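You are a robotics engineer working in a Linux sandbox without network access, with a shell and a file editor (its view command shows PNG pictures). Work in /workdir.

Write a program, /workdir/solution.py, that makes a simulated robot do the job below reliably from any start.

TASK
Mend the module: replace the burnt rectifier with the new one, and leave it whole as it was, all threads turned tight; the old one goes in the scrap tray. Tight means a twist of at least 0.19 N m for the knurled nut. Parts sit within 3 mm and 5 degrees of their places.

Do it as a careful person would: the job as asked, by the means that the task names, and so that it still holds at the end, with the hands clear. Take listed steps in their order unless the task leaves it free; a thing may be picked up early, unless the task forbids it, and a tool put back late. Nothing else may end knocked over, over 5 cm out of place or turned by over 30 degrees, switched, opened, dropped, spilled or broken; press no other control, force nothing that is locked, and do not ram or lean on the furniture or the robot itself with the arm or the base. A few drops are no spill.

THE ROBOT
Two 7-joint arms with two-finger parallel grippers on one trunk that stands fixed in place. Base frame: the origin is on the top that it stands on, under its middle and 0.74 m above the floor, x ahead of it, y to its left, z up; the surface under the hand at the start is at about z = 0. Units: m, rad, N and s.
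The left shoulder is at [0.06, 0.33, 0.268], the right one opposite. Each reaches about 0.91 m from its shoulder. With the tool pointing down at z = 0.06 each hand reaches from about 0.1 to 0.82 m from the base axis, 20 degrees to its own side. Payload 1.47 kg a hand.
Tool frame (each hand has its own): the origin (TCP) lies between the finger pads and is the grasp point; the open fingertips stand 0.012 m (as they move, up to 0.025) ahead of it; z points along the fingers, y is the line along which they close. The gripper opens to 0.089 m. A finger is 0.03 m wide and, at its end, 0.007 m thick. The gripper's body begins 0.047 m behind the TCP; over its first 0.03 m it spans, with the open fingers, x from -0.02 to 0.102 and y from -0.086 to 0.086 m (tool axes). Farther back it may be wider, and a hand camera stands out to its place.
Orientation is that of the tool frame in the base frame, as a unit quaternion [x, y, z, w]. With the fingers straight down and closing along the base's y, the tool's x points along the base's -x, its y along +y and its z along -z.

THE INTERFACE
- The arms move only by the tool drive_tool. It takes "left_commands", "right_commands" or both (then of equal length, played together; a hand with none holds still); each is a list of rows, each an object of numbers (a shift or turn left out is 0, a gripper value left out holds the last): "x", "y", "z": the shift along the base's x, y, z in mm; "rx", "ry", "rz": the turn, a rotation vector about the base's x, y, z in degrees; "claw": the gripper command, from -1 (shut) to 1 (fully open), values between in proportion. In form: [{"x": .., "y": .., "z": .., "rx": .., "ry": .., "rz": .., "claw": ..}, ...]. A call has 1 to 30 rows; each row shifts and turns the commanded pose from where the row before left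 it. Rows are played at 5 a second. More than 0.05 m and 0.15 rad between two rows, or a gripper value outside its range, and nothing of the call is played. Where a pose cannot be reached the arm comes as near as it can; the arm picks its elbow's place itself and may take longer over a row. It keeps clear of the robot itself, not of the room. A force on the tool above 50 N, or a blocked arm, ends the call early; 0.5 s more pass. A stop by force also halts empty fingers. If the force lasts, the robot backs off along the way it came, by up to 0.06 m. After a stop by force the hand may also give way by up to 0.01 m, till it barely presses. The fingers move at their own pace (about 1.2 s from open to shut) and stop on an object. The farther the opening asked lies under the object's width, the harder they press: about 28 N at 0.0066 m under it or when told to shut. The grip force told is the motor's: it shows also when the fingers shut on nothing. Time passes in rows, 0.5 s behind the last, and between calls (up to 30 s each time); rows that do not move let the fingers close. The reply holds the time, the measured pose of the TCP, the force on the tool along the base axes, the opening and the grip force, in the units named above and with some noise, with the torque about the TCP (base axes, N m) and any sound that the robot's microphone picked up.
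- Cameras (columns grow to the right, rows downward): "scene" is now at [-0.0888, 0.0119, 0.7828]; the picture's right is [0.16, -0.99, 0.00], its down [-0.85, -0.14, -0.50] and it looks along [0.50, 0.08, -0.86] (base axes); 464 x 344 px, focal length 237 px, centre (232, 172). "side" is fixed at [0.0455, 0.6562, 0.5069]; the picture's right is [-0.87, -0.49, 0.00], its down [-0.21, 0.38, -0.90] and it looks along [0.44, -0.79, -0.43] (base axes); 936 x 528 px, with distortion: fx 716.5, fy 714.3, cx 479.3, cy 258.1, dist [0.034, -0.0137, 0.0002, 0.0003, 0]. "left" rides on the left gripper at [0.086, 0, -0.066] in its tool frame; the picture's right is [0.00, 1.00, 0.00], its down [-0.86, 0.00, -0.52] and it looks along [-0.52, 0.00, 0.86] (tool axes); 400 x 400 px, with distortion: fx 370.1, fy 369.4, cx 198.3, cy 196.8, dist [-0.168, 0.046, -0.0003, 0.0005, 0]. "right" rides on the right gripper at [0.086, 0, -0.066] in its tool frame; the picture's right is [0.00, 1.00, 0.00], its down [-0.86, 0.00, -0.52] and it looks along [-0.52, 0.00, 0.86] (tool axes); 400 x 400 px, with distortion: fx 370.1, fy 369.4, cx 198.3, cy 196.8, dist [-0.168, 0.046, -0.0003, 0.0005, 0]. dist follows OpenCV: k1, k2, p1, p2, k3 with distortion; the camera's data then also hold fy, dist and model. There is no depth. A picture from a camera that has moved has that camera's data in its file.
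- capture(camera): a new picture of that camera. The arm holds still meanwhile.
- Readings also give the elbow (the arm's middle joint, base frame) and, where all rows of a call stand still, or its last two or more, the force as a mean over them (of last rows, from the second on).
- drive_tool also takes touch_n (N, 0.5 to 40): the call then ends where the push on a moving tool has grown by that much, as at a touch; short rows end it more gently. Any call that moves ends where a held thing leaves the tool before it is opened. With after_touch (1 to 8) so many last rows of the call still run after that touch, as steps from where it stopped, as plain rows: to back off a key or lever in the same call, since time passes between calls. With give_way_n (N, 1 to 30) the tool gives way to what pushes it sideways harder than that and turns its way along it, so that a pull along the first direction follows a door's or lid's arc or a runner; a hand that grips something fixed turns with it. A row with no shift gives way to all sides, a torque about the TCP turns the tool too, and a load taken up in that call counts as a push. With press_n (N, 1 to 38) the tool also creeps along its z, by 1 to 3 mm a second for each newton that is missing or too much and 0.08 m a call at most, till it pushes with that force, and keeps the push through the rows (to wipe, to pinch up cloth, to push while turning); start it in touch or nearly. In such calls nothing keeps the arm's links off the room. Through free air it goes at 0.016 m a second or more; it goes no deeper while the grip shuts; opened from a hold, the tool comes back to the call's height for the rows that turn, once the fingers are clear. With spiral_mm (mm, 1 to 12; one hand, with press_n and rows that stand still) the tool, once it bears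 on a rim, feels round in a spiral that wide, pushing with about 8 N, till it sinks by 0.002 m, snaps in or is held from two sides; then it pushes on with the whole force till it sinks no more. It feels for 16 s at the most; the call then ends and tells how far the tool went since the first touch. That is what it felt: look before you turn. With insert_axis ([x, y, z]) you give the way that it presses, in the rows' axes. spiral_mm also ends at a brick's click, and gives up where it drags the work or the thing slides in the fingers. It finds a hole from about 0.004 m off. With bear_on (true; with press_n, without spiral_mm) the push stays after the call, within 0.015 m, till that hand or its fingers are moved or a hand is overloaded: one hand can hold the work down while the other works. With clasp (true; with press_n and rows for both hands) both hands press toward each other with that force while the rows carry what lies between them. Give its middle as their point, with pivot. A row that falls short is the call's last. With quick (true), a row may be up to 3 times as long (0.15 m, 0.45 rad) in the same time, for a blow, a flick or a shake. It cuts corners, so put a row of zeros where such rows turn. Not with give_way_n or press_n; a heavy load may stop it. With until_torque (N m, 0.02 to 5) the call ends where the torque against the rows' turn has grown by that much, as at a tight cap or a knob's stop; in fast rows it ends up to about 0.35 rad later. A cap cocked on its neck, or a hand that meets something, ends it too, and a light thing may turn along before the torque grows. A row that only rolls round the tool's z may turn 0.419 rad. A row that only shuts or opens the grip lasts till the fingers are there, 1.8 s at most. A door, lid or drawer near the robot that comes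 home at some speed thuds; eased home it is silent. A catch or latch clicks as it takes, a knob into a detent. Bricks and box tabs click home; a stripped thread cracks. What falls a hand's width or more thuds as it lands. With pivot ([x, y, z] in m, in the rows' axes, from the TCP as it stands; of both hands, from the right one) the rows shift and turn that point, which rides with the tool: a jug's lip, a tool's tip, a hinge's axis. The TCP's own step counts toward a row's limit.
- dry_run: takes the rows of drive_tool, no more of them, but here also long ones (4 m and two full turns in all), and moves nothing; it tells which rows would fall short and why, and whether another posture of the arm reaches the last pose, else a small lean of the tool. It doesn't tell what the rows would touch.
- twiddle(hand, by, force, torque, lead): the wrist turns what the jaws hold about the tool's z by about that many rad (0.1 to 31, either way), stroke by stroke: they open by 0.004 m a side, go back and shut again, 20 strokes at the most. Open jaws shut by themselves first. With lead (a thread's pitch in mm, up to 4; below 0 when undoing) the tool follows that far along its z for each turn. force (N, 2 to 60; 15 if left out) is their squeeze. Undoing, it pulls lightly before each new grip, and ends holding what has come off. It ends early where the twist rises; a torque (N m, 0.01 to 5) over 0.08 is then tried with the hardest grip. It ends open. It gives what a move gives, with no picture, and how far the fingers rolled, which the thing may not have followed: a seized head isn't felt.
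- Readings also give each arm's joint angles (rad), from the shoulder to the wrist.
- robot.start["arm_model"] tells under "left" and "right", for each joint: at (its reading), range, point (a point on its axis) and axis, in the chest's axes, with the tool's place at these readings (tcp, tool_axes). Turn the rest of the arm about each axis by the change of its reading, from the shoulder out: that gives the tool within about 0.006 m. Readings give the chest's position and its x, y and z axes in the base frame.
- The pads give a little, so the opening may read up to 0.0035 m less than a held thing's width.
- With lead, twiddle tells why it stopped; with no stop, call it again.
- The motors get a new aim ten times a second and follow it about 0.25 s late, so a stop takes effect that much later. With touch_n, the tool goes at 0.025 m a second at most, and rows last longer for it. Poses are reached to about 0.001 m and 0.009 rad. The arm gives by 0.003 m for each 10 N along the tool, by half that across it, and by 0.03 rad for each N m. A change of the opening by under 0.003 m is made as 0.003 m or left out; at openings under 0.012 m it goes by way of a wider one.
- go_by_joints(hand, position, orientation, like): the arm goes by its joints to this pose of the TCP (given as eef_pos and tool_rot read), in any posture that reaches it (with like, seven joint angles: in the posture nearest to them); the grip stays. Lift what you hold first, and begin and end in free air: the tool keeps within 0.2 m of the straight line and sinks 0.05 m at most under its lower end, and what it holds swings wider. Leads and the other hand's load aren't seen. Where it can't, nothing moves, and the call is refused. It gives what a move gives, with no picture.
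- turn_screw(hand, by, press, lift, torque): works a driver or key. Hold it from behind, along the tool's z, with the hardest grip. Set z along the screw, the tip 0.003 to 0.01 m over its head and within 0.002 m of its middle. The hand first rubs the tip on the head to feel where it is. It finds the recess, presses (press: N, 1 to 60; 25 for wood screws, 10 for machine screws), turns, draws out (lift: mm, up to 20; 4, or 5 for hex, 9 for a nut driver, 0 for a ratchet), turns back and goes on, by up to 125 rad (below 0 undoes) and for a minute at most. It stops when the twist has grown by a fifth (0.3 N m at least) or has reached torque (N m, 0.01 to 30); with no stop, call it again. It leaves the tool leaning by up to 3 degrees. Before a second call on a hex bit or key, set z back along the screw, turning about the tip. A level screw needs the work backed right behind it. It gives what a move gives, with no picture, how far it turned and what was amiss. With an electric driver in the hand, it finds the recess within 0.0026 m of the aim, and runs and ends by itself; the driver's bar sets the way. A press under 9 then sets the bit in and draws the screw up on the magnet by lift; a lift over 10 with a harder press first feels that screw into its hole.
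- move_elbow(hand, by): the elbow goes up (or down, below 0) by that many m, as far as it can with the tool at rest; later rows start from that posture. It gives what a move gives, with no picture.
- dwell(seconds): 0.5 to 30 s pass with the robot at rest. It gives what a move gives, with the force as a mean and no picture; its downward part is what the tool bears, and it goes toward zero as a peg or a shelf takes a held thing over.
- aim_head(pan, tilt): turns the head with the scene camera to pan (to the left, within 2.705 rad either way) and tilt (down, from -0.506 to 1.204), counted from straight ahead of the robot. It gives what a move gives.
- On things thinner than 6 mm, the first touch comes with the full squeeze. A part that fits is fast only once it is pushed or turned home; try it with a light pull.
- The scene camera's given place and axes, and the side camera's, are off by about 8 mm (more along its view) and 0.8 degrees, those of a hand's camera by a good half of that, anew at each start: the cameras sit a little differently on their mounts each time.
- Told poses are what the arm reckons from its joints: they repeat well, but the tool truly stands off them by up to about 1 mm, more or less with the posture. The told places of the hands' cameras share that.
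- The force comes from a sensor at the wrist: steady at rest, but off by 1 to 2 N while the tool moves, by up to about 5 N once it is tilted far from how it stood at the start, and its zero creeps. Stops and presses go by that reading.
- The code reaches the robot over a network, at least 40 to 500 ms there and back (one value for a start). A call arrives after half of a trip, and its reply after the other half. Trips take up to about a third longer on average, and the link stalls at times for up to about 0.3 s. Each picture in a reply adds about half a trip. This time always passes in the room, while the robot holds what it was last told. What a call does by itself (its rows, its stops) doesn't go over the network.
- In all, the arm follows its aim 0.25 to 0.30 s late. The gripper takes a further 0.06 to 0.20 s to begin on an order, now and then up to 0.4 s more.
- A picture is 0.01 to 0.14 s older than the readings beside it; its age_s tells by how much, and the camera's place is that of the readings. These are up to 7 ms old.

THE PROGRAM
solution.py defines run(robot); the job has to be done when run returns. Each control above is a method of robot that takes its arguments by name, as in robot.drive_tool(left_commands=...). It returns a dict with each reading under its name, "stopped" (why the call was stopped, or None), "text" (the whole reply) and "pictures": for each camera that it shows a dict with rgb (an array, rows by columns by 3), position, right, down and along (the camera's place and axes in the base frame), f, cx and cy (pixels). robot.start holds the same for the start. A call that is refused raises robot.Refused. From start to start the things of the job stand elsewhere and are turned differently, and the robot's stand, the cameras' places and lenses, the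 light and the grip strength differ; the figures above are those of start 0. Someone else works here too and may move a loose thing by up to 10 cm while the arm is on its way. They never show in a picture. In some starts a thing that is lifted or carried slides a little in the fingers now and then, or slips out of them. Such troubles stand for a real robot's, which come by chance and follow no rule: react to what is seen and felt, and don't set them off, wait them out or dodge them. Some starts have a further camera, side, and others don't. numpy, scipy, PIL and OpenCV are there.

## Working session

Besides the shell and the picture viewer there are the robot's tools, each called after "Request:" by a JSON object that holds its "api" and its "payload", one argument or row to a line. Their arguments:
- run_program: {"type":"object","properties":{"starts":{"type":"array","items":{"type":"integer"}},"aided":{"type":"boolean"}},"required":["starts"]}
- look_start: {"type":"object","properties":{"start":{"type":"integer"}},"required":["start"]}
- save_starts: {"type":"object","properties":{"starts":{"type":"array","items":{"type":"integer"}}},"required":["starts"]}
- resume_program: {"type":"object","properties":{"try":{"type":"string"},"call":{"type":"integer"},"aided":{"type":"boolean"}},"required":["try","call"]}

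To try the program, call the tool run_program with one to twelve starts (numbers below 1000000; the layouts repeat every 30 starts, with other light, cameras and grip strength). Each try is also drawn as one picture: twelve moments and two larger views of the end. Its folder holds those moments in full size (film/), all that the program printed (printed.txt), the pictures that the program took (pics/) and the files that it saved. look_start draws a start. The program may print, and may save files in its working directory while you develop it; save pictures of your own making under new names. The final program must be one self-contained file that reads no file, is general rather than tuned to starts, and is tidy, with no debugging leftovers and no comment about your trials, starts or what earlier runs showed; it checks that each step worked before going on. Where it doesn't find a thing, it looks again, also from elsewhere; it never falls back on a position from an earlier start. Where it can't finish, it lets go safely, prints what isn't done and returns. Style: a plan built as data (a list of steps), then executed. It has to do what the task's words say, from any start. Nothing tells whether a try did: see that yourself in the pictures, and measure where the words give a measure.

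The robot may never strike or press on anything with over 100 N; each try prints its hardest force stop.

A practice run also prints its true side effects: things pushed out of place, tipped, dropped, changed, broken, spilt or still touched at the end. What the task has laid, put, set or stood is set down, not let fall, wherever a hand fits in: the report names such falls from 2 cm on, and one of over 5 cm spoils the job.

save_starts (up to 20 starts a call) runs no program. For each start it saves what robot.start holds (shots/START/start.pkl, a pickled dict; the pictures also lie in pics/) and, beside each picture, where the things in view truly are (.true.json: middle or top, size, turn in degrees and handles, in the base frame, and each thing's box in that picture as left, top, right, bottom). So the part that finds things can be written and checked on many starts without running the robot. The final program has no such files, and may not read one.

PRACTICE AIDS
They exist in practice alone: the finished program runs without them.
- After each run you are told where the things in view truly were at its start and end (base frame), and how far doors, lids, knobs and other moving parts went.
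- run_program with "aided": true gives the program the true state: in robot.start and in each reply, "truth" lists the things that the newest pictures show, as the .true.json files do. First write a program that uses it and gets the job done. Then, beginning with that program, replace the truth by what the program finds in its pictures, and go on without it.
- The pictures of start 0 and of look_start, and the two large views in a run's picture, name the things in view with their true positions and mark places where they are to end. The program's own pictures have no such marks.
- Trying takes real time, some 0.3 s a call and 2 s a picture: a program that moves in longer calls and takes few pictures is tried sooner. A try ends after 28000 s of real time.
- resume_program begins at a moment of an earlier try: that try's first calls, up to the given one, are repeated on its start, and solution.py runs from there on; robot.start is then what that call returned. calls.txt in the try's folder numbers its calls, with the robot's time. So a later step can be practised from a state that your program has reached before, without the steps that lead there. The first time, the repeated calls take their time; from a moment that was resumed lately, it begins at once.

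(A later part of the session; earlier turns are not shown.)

```bash
cd /workdir; grep -v '   dry' runs/017_start2/log.txt | cut -c1-220 | head -70; echo ------; grep -v '   dry' runs/017_start18/log.txt | cut -c1-220 | sed -n 1,90p
```

```text
== move the left arm out of the way call 0 cpu 0
== find the module call 1 cpu 0
  #5 square [  79  -34  -48  128  -25   78 -138] -> [  34  -22  -13  129   -5   72 -145] t11 
 module True (362.3 -19.5 15.0 y-90.8 t0.0) mount [-1.1 -2.9 -5.8]
== find the scrap tray call 20 cpu 7
  #28 square [ 43 -31  28 129  -4  83 101] -> [ 55 -28  19 128  -9  83 106] t44 
   rec scrap tray [8, 9] (402.6 145.5 15.6 y-90.9 t0.0) q2.64 s0.58 l19694 err [-0.4  0.5  0.6] yaw -1 tilt 0 
== find the new rectifier call 37 cpu 10
  #39 square [ 39  46  29  54 -20  85  22] -> [53 43  1 55  0 82 13] t60 
   rec new rectifier [11, 12] (434.2 -24.7 15.1 y163.2 t0.9) q2.27 s0.54 l1007 err [-1.   0.4 -0.4] yaw -1 tilt 0 
   rec new rectifier [11, 12] (434.2 -24.7 15.1 y163.2 t0.9) q2.28 s0.54 l1147 err [-1.   0.4 -0.4] yaw -1 tilt 0 
   rec new rectifier [11, 12, 13] (434.3 -24.6 15.5 y163.0 t0.2) q2.30 s0.56 l2748 err [-0.8  0.4 -0. ] yaw -1 tilt 0 
== undo the nut call 52 cpu 22
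   rec knurled nut [14] (362.4 -19.6 66.1 y-91.8 t0.1) q1.89 s0.61 linf err [-0.6  0.4 -0.4] yaw -2 tilt 0 
  #58 drive_tool {'touch_n': 5} t104 [362.5 -20.  109.7] F [-0.1, -0.2, 0.3] w38.1  
  #59 twiddle {'by': -31, 'force': 30, 'lead': -0.8} t171 [363.  -19.8 111.3] F [0.4, -0.1, -0.1] w39.1 -15.184 
   rec knurled nut [15] (362.1 -19.8 67.1 y-88.4 t1.6) q2.06 s0.59 linf err [-1.2 -0.  -1.4] yaw -147 tilt 0 
  #65 drive_tool {'touch_n': 5} t184 [362.  -19.9 110.2] F [0.0, 0.0, -0.1] w39.1  
  #66 twiddle {'by': -31, 'force': 30, 'lead': -0.8} t251 [362.2 -19.8 112.3] F [0.3, -0.1, 0.0] w38.4 -15.184 
  #70 square [  17   -3   29  130    2   53 -151] -> [  39   -3    7  130    1   53 -150] t258 
   rec knurled nut [16] (362.0 -19.8 69.0 y-91.2 t1.4) q2.11 s0.64 linf err [-0.3  0.1 -1.5] yaw 59 tilt 0 
  #74 drive_tool {'touch_n': 5} t268 [362.  -19.7 112.5] F [0.2, -0.1, 0.0] w38.4  
  #75 twiddle {'by': -31, 'force': 30, 'lead': -0.8} t304 [362.7 -19.3 119.5] F [0.0, 0.0, 0.0] w23.9 -8.901 it has come off its thread and is still held
== set the nut aside call 75 cpu 23
 choose knurled nut aside grip (0.0 0.0 43.3 y-42.4 t0.0) open 24 target (256.2 -21.9 15.1 y0.0 t0.0)
 DROP knurled nut [296. -21. 129.]
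!! Trying to set the nut aside: the arm stopped: the held thing left the tool (practice).
!! The knurled nut slipped out of the fingers.
   rec new rectifier [18] (434.5 -24.6 15.0 y163.0 t0.0) q2.30 s0.67 l1291 err [-0.5  0.4 -0.5] yaw -1 tilt 0 
  #91 square [ 19 -30  29 133  13  56   4] -> [ 51 -25   3 133  -5  56  18] t326 
   rec knurled nut [22, 23] (315.1 -14.1 20.4 y-162.3 t67.8) q0.99 s0.68 linf err [-0.2  0.7  0.5] yaw -139 tilt 67 
 choose knurled nut aside None
!! Trying to set the nut aside: no grip on the knurled nut has room.
   rec knurled nut [27, 28] (315.1 -14.4 19.8 y-162.1 t67.4) q0.97 s0.69 linf err [-0.2  0.3 -0.1] yaw -139 tilt 67 
 choose knurled nut aside None
!! Trying to set the nut aside: no grip on the knurled nut has room.
  #125 square [ 25 -23  25 129   8  55   8] -> [ 51 -21   3 129  -5  54  18] t390 
   rec knurled nut [32, 33] (314.8 -14.6 19.1 y-162.8 t67.1) q1.04 s0.66 linf err [-0.3  0.1 -0.7] yaw -140 tilt 67 
 choose knurled nut aside None
!! Trying to set the nut aside: no grip on the knurled nut has room.
   rec knurled nut [37, 38] (314.8 -14.6 19.3 y-175.9 t67.2) q1.09 s0.69 linf err [-0.3  0.1 -0.4] yaw -153 tilt 67 
 choose knurled nut aside None
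!! Trying to set the nut aside: no grip on the knurled nut has room.
  #158 square [ 23 -23  26 129   8  55   8] -> [ 50 -21   3 129  -5  54  18] t453 
   rec knurled nut [42, 43] (314.9 -14.7 19.8 y-161.2 t67.6) q0.63 s0.64 linf err [-0.4  0.  -0.1] yaw -138 tilt 67 
   rec knurled nut [42, 43, 44] (315.0 -14.5 19.7 y152.8 t67.3) q1.17 s0.65 linf err [-0.3  0.2 -0.1] yaw 176 tilt 67 
 choose knurled nut aside None
!! Trying to set the nut aside: no grip on the knurled nut has room.
== take the hand clear call 173 cpu 76
!! Not done: set the nut aside; set the link board aside; put the burnt rectifier in the scrap tray; fit the new rectifier, red corner to red dot; fit the link board; set the nut on the stud; tighten the nut; check that 
elbow [-0.0801 -0.472   0.4391  0.2865] [ 0.2332 -0.1411  0.5662 48.132 ] pics 45 calls 174
------
== move the left arm out of the way call 0 cpu 0
== find the module call 1 cpu 0
  #5 square [  65  -41  -26  122  -17   96 -136] -> [  41  -36  -12  123   -7   93 -141] t10 
  #19 square [ 23 -17  32 144  11  51  27] -> [ 54 -14   2 144   1  50  35] t27 
 module True (264.2 -19.5 15.0 y-90.3 t0.0) mount [-0.   6.   0.2]
== find the scrap tray call 22 cpu 7
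  #30 square [ 55 -37  31 131   0  83  96] -> [ 87 -30   7 131 -13  85 111] t42 
   rec scrap tray [7, 8] (304.6 145.5 15.4 y-90.4 t0.0) q2.70 s0.70 l21841 err [1.6 0.5 0.4] yaw -0 tilt 0 
== find the new rectifier call 36 cpu 10
  #44 square [ 44 -46 -28 172 -25  54  33] -> [ 43 -45 -26 172 -24  53  32] t60 
  #47 square [ 43 -45 -26 172 -24  53  32] -> [  0 -45  25 172  22  52  -2] t63 
   rec new rectifier [10, 11] (270.8 -248.6 15.1 y59.4 t0.3) q2.24 s0.61 l2518 err [ 0.8  0.4 -0.4] yaw -1 tilt 0 
== undo the nut call 49 cpu 14
   rec knurled nut [12] (264.2 -19.5 66.1 y-90.2 t0.0) q1.90 s0.64 linf err [ 1.1  0.5 -0.4] yaw -0 tilt 0 
  #55 drive_tool {'touch_n': 5} t79 [263.8 -19.8 110.2] F [-0.2, 0.2, 0.1] w38.7  
  #56 twiddle {'by': -31, 'force': 30, 'lead': -0.8} t145 [264.  -19.7 112.4] F [-0.3, 0.2, -0.1] w38.4 -15.184 
   rec knurled nut [13] (264.0 -19.5 68.2 y-90.2 t0.1) q2.01 s0.64 linf err [ 1.   0.5 -0.3] yaw -140 tilt 0 
  #65 drive_tool {'touch_n': 5} t161 [263.7 -19.5 111.6] F [-0.4, 0.4, 0.2] w38.4  
  #66 twiddle {'by': -31, 'force': 30, 'lead': -0.8} t227 [263.4 -20.3 113.5] F [-0.4, 0.4, -0.2] w38.7 -15.184 
   rec knurled nut [14] (263.7 -20.4 69.8 y-88.5 t0.6) q2.14 s0.60 linf err [ 0.6 -0.4 -0.7] yaw 75 tilt 0 
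  #73 drive_tool {'touch_n': 5} t241 [263.7 -20.5 113. ] F [-0.4, 0.6, 0.4] w38.7  
  #74 twiddle {'by': -31, 'force': 30, 'lead': -0.8} t277 [262.7 -20.7 118.7] F [-0.5, 0.2, 0.0] w25.5 -8.901 it has come off its thread and is still held
== set the nut aside call 74 cpu 15
 choose knurled nut aside grip (-0.0 -0.0 43.3 y-33.1 t0.0) open 26 target (188.9 137.1 15.1 y20.0 t0.0)
 DROP knurled nut [199. 115. 130.]
!! Trying to set the nut aside: the arm stopped: the held thing left the tool (practice).
!! The knurled nut slipped out of the fingers.
  #83 square [ 47   2  26 123  -1  55 -99] -> [  67    3    5  122    0   55 -100] t288 
   rec new rectifier [16] (270.9 -248.7 15.1 y59.6 t0.0) q2.47 s0.72 l1015 err [ 0.9  0.3 -0.4] yaw -0 tilt 0 
  #92 square [ 39 -12  32 119   3  54  12] -> [ 69 -10   4 120  -5  54  18] t299 
   rec knurled nut [18, 19] (214.2 65.6 19.8 y144.0 t67.2) q1.84 s0.81 linf err [ 1.7 -0.1  0. ] yaw -179 tilt 67 
 choose knurled nut aside grip (-13.4 13.4 32.4 y135.0 t60.0) open 40 target (188.9 137.1 15.1 y120.0 t0.0)
   rec knurled nut [20] (214.3 65.5 19.8 y144.5 t67.2) q2.03 s0.70 linf err [ 1.8 -0.1  0. ] yaw -179 tilt 67 
  #105 drive_tool {'touch_n': 5} t316 [211.6  87.   49.6] F [-0.3, 0.4, -0.1] w40.5  
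 DROP knurled nut [197. 103.  93.]
!! Trying to set the nut aside: the arm stopped: the held thing left the tool (practice).
!! The knurled nut slipped out of the fingers.
   rec new rectifier [22] (271.0 -248.5 15.2 y59.6 t0.0) q2.46 s0.65 l1524 err [ 1.   0.5 -0.3] yaw -0 tilt 0 
   rec knurled nut [24, 25] (193.5 135.8 41.8 y-99.1 t179.5) q1.63 s0.73 linf err [ 1.6 -0.1 -0.7] yaw 159 tilt 180 
  #128 square [ 42  14  33 123 -11  45 -66] -> [ 73  12   1 123   0  45 -75] t347 
 choose knurled nut aside grip (0.0 0.0 -0.3 y0.0 t180.0) open 40 target (157.8 -82.8 42.2 y0.0 t180.0)
   rec knurled nut [26] (193.1 135.8 41.8 y-109.4 t179.5) q1.71 s0.72 linf err [ 1.2 -0.1 -0.7] yaw 149 tilt 180 
   rec knurled nut [27, 28] (193.5 136.0 42.5 y-90.7 t179.6) q1.66 s0.77 linf err [ 1.6  0.1 -0. ] yaw 167 tilt 180 
!! Trying to set the nut aside: the knurled nut had moved.
 choose knurled nut aside grip (0.0 0.0 -0.3 y0.0 t180.0) open 40 target (157.8 -82.8 42.2 y0.0 t180.0)
   rec knurled nut [29] (193.5 136.1 42.3 y-101.7 t179.6) q1.70 s0.70 linf err [ 1.6  0.1 -0.2] yaw 156 tilt 180 
   rec knurled nut [30, 31] (193.5 136.1 42.6 y-152.6 t179.8) q1.61 s0.73 linf err [1.5 0.1 0.1] yaw 105 tilt 180 
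!! Trying to set the nut aside: the knurled nut had moved.
 choose knurled nut aside grip (0.0 0.0 -0.3 y0.0 t180.0) open 40 target (157.8 -82.8 42.2 y0.0 t180.0)
   rec knurled nut [32] (193.4 136.1 42.5 y-142.8 t179.8) q1.67 s0.76 linf err [1.4 0.2 0. ] yaw 115 tilt 180 
   rec knurled nut [33, 34] (193.4 136.0 42.0 y128.5 t179.8) q1.53 s0.69 linf err [ 1.5 -0.  -0.5] yaw 26 tilt 180 
!! Trying to set the nut aside: the knurled nut had moved.
 choose knurled nut aside grip (0.0 0.0 -0.3 y0.0 t180.0) open 40 target (157.8 -82.8 42.2 y0.0 t180.0)
   rec knurled nut [35] (193.4 136.1 41.9 y111.1 t179.8) q1.70 s0.74 linf err [ 1.4  0.1 -0.6] yaw 9 tilt 180 
   rec knurled nut [36, 37] (193.3 135.8 42.2 y49.7 t179.2) q1.67 s0.71 linf err [ 1.4 -0.1 -0.3] yaw -52 tilt 180 
!! Trying to set the nut aside: the knurled nut had moved.
== take the hand clear call 168 cpu 34
!! Not done: set the nut aside; set the link board aside; put the burnt rectifier in the scrap tray; fit the new rectifier, red corner to red dot; fit the link board; set the nut on the stud; tighten the nut; check that 
elbow [-0.114  -0.5191  0.4491  0.1146] [ 0.137  -0.1819  0.5658 38.6202] pics 38 calls 169
```

View /workdir/runs/017_start2/film.png

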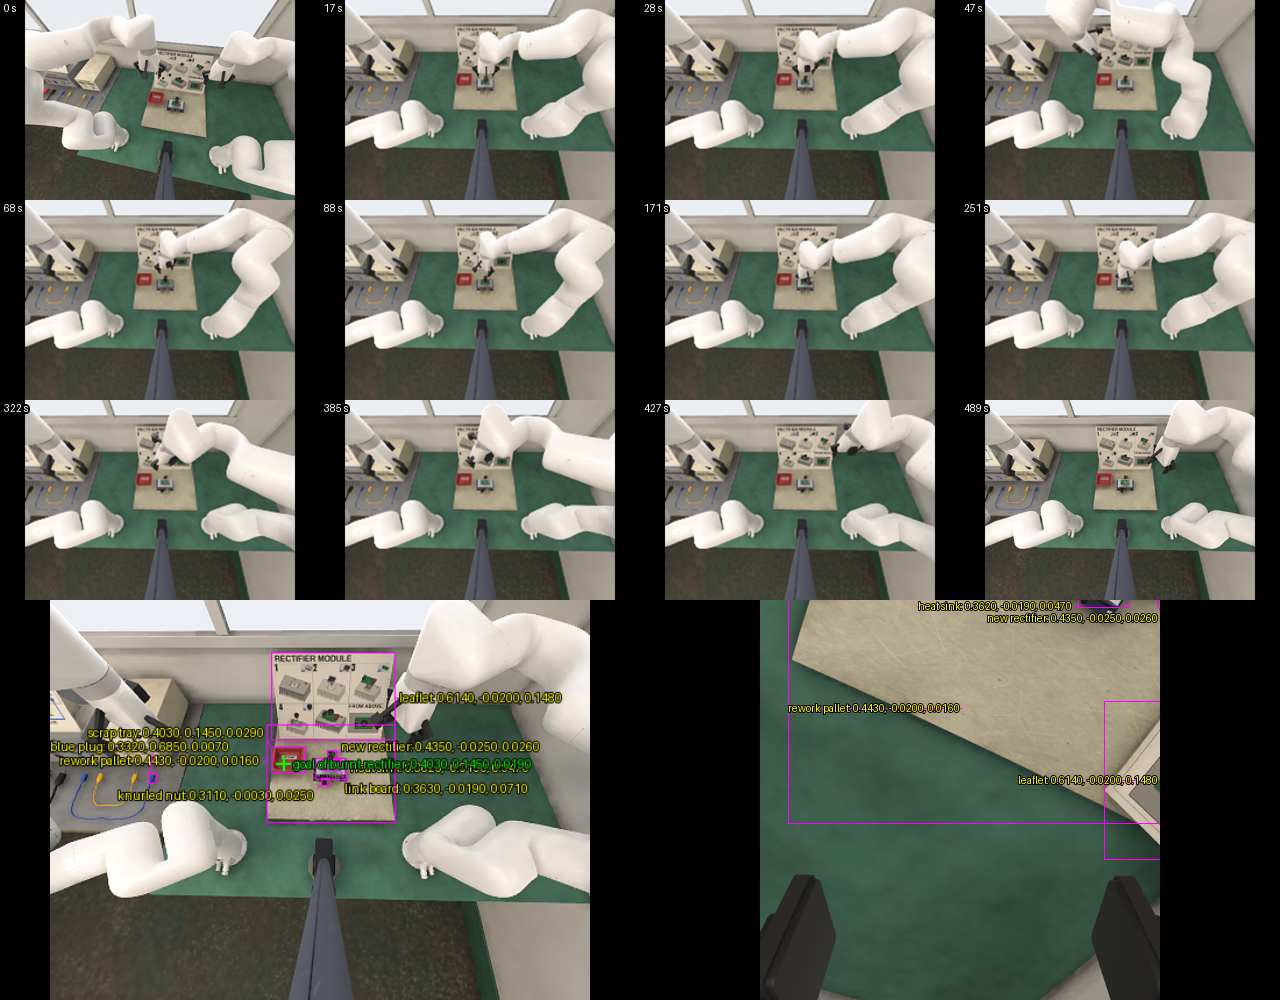

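```bash
cd /workdir; grep -v '   dry' runs/017_start9/log.txt | grep -v square | grep -v touch_n | cut -c1-200 | sed -n 18,110p
```

```text
   rec knurled nut [17] (317.8 -95.1 15.1 y-33.8 t0.0) q2.11 s0.71 linf err [ 0.8 -1.  -0.4] yaw 54 tilt 0 
== set the link board aside call 81 cpu 15
 choose link board aside grip (0.0 0.0 25.7 y-90.0 t0.0) open 80 target (138.3 124.3 15.2 y-60.0 t0.0)
   rec link board [18] (263.5 28.9 64.1 y-89.9 t0.1) q2.16 s0.79 l7456 err [ 0.5 -0.1  0.1] yaw 0 tilt 0 
 DROP link board [138. 125.  75.]
!! Trying to set the link board aside: the arm stopped: the held thing left the tool (practice).
!! The link board slipped out of the fingers.
   rec new rectifier [20] (181.0 -152.6 15.2 y-33.4 t0.0) q2.44 s0.60 l1429 err [ 1.  -0.6 -0.3] yaw -0 tilt 0 
   rec knurled nut [22] (318.1 -95.2 15.0 y-26.3 t0.0) q2.11 s0.73 linf err [ 1.1 -1.2 -0.5] yaw 62 tilt 0 
   rec link board [24, 25] (156.1 114.1 15.3 y-63.5 t0.3) q2.56 s0.82 l10033 err [ 1.1 -0.9  0.3] yaw 1 tilt 0 
== put the burnt rectifier in the scrap tray call 113 cpu 19
 choose burnt rectifier in the tray grip (-0.0 0.0 27.2 y0.0 t0.0) open 43 target (303.7 194.2 19.2 y-80.0 t0.0)
   rec burnt rectifier [26] (263.1 28.3 52.5 y-90.2 t1.7) q2.69 s0.76 linf err [ 1.4 -0.5 -1. ] yaw -0 tilt 0 
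   rec burnt rectifier [27] (302.9 194.2 53.3 y-80.5 t0.7) q2.26 s0.41 linf err [-0.2 -0.6 -1.2] yaw -1 tilt 1 inhand(-0.2 0.1 -27.1 y-0.0 t0.5)
   rec scrap tray [28] (303.6 195.3 15.2 y-89.9 t0.0) q2.54 s0.63 l42220 err [0.6 0.3 0.2] yaw 0 tilt 0 
   rec burnt rectifier [29] (303.4 194.0 19.2 y-80.3 t0.1) q2.56 s0.75 linf err [ 0.4 -1.  -0.3] yaw -0 tilt 0 
== fit the new rectifier, red corner to red dot call 131 cpu 21
 choose new rectifier fitted grip (-0.0 0.0 27.2 y0.0 t0.0) open 43 target (263.6 29.3 53.0 y-89.9 t0.0)
   rec new rectifier [30] (180.9 -152.5 15.1 y-33.2 t0.0) q2.76 s0.84 l2340 err [ 0.9 -0.5 -0.4] yaw -0 tilt 0 
 DROP new rectifier [255.  10. 116.]
!! Trying to fit the new rectifier, red corner to red dot: the arm stopped: the held thing left the tool (practice).
!! The new rectifier slipped out of the fingers.
   rec knurled nut [32] (317.8 -95.1 15.0 y-13.4 t0.0) q1.95 s0.74 linf err [ 0.8 -1.1 -0.5] yaw 75 tilt 0 
   rec link board [34] (156.0 114.3 15.1 y-63.5 t0.0) q2.50 s0.75 l8804 err [ 1.  -0.7  0.1] yaw 1 tilt 0 
   rec burnt rectifier [36] (303.7 193.9 19.2 y-80.3 t0.1) q2.34 s0.72 linf err [ 0.7 -1.1 -0.3] yaw -0 tilt 0 
   rec new rectifier [38, 39] (234.3 -84.5 29.5 y-1.5 t90.1) q2.56 s0.76 l1697 err [ 0.8 -0.7  0.5] yaw -119 tilt 90 
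 choose new rectifier fitted grip (-21.7 0.0 5.5 y180.0 t90.0) open 43 target (191.1 -98.7 29.6 y0.0 t90.0)
   rec new rectifier [40] (234.5 -84.5 29.5 y-1.4 t90.1) q2.09 s0.78 l2617 err [ 1.  -0.7  0.5] yaw -118 tilt 90 
   rec new rectifier [41] (191.5 -99.5 63.6 y0.7 t90.9) q2.26 s0.76 l4599 err [ 1.  -0.4  0.4] yaw -133 tilt 90 inhand(5.6 0.7 -21.1 y-179.8 t90.9)
   rec new rectifier [42] (191.2 -98.4 29.6 y-0.1 t89.9) q2.08 s0.81 l2582 err [ 0.7 -0.4  0.6] yaw -113 tilt 90 
 choose new rectifier fitted grip (-21.7 0.0 5.5 y180.0 t90.0) open 43 target (231.2 -118.6 29.6 y0.0 t90.0)
   rec new rectifier [43] (191.2 -98.5 29.6 y-0.1 t89.9) q2.08 s0.85 l2638 err [ 0.7 -0.5  0.6] yaw -113 tilt 90 
 DROP new rectifier [ 237. -119.   85.]
!! Trying to fit the new rectifier, red corner to red dot: the arm stopped: the held thing left the tool (practice).
!! The new rectifier slipped out of the fingers.
   rec knurled nut [45] (317.9 -95.1 14.8 y-23.8 t0.0) q2.10 s0.72 linf err [ 1.  -1.1 -0.7] yaw 64 tilt 0 
   rec link board [47] (156.1 114.3 15.1 y-63.6 t0.0) q2.61 s0.90 l7042 err [ 1.1 -0.7  0.1] yaw 0 tilt 0 
   rec burnt rectifier [49] (303.9 194.0 19.2 y-80.3 t0.1) q2.39 s0.80 linf err [ 0.9 -1.  -0.3] yaw -0 tilt 0 
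   rec new rectifier [51, 52] (196.6 -102.0 29.6 y1.3 t90.1) q2.33 s0.81 l2352 err [ 1.1 -0.7  0.6] yaw -114 tilt 90 
 choose new rectifier fitted grip (-21.7 0.0 5.5 y180.0 t90.0) open 43 target (231.2 -128.6 29.6 y0.0 t90.0)
   rec new rectifier [53] (196.7 -101.9 29.6 y1.4 t90.1) q2.10 s0.84 l2720 err [ 1.2 -0.6  0.6] yaw -114 tilt 90 
   rec new rectifier [54] (231.6 -129.0 63.3 y-0.4 t90.2) q2.23 s0.78 l4664 err [1.1 0.  0.3] yaw 42 tilt 90 inhand(4.6 0.6 -21.8 y179.8 t90.2)
   rec new rectifier [55] (231.3 -128.4 29.6 y-0.2 t89.8) q2.07 s0.80 l2681 err [ 0.8 -0.4  0.6] yaw -117 tilt 90 
 choose new rectifier fitted grip (-21.7 0.0 5.5 y180.0 t90.0) open 43 target (191.8 -102.2 29.6 y20.0 t90.0)
   rec new rectifier [56] (231.4 -128.2 29.6 y-0.2 t89.8) q2.08 s0.82 l2690 err [ 0.9 -0.3  0.6] yaw -117 tilt 90 
   rec new rectifier [57] (192.3 -103.3 63.6 y19.5 t89.9) q2.19 s0.77 l4541 err [1.2 0.2 0.6] yaw 8 tilt 90 inhand(5.5 0.5 -21.4 y179.6 t90.3)
   rec new rectifier [58] (192.1 -103.1 29.6 y19.6 t89.9) q2.13 s0.83 l2759 err [ 0.9 -0.5  0.6] yaw -104 tilt 90 
 choose new rectifier fitted grip (-21.7 0.0 5.5 y180.0 t90.0) open 43 target (231.8 -122.2 29.6 y20.0 t90.0)
   rec new rectifier [59] (192.1 -103.0 29.6 y19.7 t89.9) q2.13 s0.81 l2803 err [ 1.  -0.5  0.6] yaw -104 tilt 90 
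   rec new rectifier [60] (230.9 -123.5 52.3 y19.8 t89.8) q2.18 s0.76 l4273 err [ 0.8 -0.9  0.3] yaw -48 tilt 89 inhand(6.0 0.4 -33.3 y-179.9 t89.9)
   rec new rectifier [61] (231.7 -122.8 29.5 y19.8 t89.8) q2.25 s0.82 l2639 err [ 0.6 -0.3  0.6] yaw -110 tilt 90 
 choose new rectifier fitted grip (-21.7 0.0 5.5 y180.0 t90.0) open 43 target (191.8 -102.2 29.6 y20.0 t90.0)
   rec new rectifier [62] (231.8 -123.2 29.5 y19.9 t89.8) q2.05 s0.82 l2634 err [ 0.7 -0.6  0.6] yaw -110 tilt 90 
   rec new rectifier [63] (192.1 -102.5 63.3 y20.3 t90.5) q2.24 s0.75 l4758 err [ 1.  -1.   0.2] yaw -78 tilt 90 inhand(5.7 0.9 -21.9 y-179.7 t90.7)
   rec new rectifier [64] (192.4 -101.7 29.6 y19.9 t90.0) q2.08 s0.84 l2687 err [ 1.3 -1.2  0.6] yaw -105 tilt 90 
 choose new rectifier fitted grip (-21.7 0.0 5.5 y180.0 t90.0) open 43 target (231.8 -122.2 29.6 y20.0 t90.0)
   rec new rectifier [65] (192.5 -101.8 29.8 y20.0 t90.0) q2.10 s0.83 l2728 err [ 1.4 -1.3  0.8] yaw -105 tilt 90 
   rec new rectifier [66] (232.0 -122.9 63.5 y19.6 t90.4) q2.17 s0.76 l4492 err [ 0.9 -0.4  0.5] yaw 108 tilt 90 inhand(5.2 0.7 -21.5 y179.6 t90.4)
   rec new rectifier [67] (231.1 -122.4 29.6 y20.1 t90.2) q2.15 s0.83 l2920 err [ 0.9 -0.8  0.6] yaw -110 tilt 90 
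!! Trying to fit the new rectifier, red corner to red dot: the new rectifier does not stay fitted.
 choose new rectifier fitted grip (-21.7 0.0 5.5 y180.0 t90.0) open 43 target (191.8 -102.2 29.6 y20.0 t90.0)
   rec new rectifier [68] (231.0 -122.4 29.8 y20.0 t90.2) q2.12 s0.82 l2915 err [ 0.9 -0.9  0.8] yaw -110 tilt 90 
   rec new rectifier [69] (191.9 -102.6 62.8 y19.8 t89.9) q2.26 s0.77 l4781 err [ 0.7 -0.  -0.2] yaw 20 tilt 90 inhand(5.1 1.0 -21.9 y179.9 t90.0)
   rec new rectifier [70] (191.7 -102.0 29.6 y19.8 t89.9) q2.10 s0.81 l2732 err [ 0.6 -0.5  0.6] yaw -105 tilt 90 
 choose new rectifier fitted grip (-21.7 0.0 5.5 y180.0 t90.0) open 43 target (231.8 -122.2 29.6 y20.0 t90.0)
   rec new rectifier [71] (191.7 -101.7 29.6 y19.9 t89.9) q2.10 s0.79 l2779 err [ 0.6 -0.1  0.6] yaw -105 tilt 90 
   rec new rectifier [72] (232.2 -122.5 63.7 y19.7 t90.2) q2.17 s0.78 l4715 err [ 1.1  0.1 -0.4] yaw 67 tilt 90 inhand(5.4 0.6 -21.2 y179.8 t90.3)
   rec new rectifier [73] (232.5 -121.8 29.6 y20.4 t90.2) q2.11 s0.81 l2820 err [ 1.4 -1.1  0.5] yaw -111 tilt 90 
 choose new rectifier fitted grip (-21.7 0.0 5.5 y180.0 t90.0) open 43 target (193.6 -105.4 29.6 y40.0 t90.0)
   rec new rectifier [74] (232.3 -121.7 29.6 y20.4 t90.2) q2.11 s0.83 l2840 err [ 1.1 -1.   0.5] yaw -111 tilt 90 
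   rec new rectifier [75] (194.5 -106.9 63.1 y39.9 t90.1) q2.13 s0.82 l4499 err [ 1.5 -0.1  0. ] yaw -31 tilt 90 inhand(5.3 0.7 -21.7 y180.0 t90.0)
   rec new rectifier [76] (193.7 -106.2 29.6 y40.1 t90.2) q2.01 s0.80 l2728 err [ 0.7 -0.5  0.5] yaw -121 tilt 90 
 choose new rectifier fitted grip (-21.7 0.0 5.5 y180.0 t90.0) open 43 target (233.6 -125.4 29.6 y40.0 t90.0)
   rec new rectifier [77] (193.6 -106.3 29.6 y40.0 t90.2) q2.03 s0.81 l2906 err [ 0.6 -0.5  0.6] yaw -121 tilt 90 
   rec new rectifier [78] (234.7 -125.4 53.9 y40.5 t93.7) q2.03 s0.78 l4427 err [ 1.7 -0.6  0.2] yaw -168 tilt 93 inhand(4.6 1.0 -31.3 y-179.5 t93.5)
   rec new rectifier [79] (233.0 -125.5 29.5 y39.6 t89.8) q2.09 s0.81 l2384 err [ 1.1 -0.8  0.5] yaw -107 tilt 90 
 choose new rectifier fitted grip (-21.7 0.0 5.5 y180.0 t90.0) open 43 target (193.6 -105.4 29.6 y40.0 t90.0)
   rec new rectifier [80] (232.8 -125.4 29.5 y39.6 t89.8) q1.98 s0.81 l2870 err [ 1.  -0.7  0.5] yaw -107 tilt 90 
   rec new rectifier [81] (194.1 -106.0 63.8 y40.6 t90.4) q2.11 s0.77 l4755 err [ 1.1 -0.1  0.7] yaw 138 tilt 90 inhand(5.0 1.3 -21.3 y-179.4 t90.4)
   rec new rectifier [82] (193.6 -105.1 29.5 y39.6 t89.7) q2.04 s0.85 l2756 err [ 0.7 -0.4  0.6] yaw -124 tilt 90 
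!! Trying to fit the new rectifier, red corner to red dot: the new rectifier does not stay fitted.
 choose new rectifier fitted grip (-21.7 0.0 5.5 y180.0 t90.0) open 43 target (233.6 -125.4 29.6 y40.0 t90.0)
   rec new rectifier [83] (193.5 -105.0 29.5 y39.7 t89.7) q1.97 s0.80 l2714 err [ 0.6 -0.3  0.6] yaw -124 tilt 90 
   rec new rectifier [84] (235.2 -124.8 61.0 y39.9 t90.8) q2.12 s0.81 l4667 err [ 1.3 -0.1  0.8] yaw -176 tilt 90 inhand(4.3 0.9 -24.0 y179.9 t90.9)
   rec new rectifier [85] (233.2 -125.6 29.6 y40.0 t90.2) q2.16 s0.83 l2972 err [ 0.3 -0.9  0.5] yaw -108 tilt 90 
 choose new rectifier fitted grip (-21.7 0.0 5.5 y180.0 t90.0) open 43 target (193.6 -105.4 29.6 y40.0 t90.0)
   rec new rectifier [86] (233.2 -125.7 29.5 y40.1 t90.2) q1.98 s0.84 l2872 err [ 0.2 -1.   0.5] yaw -108 tilt 90 
  #467 drive_tool {} t836 [ 237.6 -121.7  123.9] F [0.0, -0.6, 1.1] w0.0  stopped in row 11 (right hand): the held thing left the tool; the comm
!! Trying to fit the new rectifier, red corner to red dot: the arm stopped: stopped in row 11 (right hand): the held thing left the tool; the commanded pose is now the measured one.
!! The new rectifier slipped out of the fingers.
   rec knurled nut [88] (317.7 -95.2 14.7 y-32.8 t0.0) q2.00 s0.75 linf err [ 0.7 -1.2 -0.8] yaw 55 tilt 0 
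   rec link board [90] (156.0 114.2 15.1 y-63.5 t0.0) q2.49 s0.74 l7940 err [ 1.  -0.8  0.1] yaw 0 tilt 0 
   rec burnt rectifier [92] (303.7 193.9 19.2 y-80.4 t0.1) q2.44 s0.73 linf err [ 0.7 -1.1 -0.3] yaw -0 tilt 0 
```

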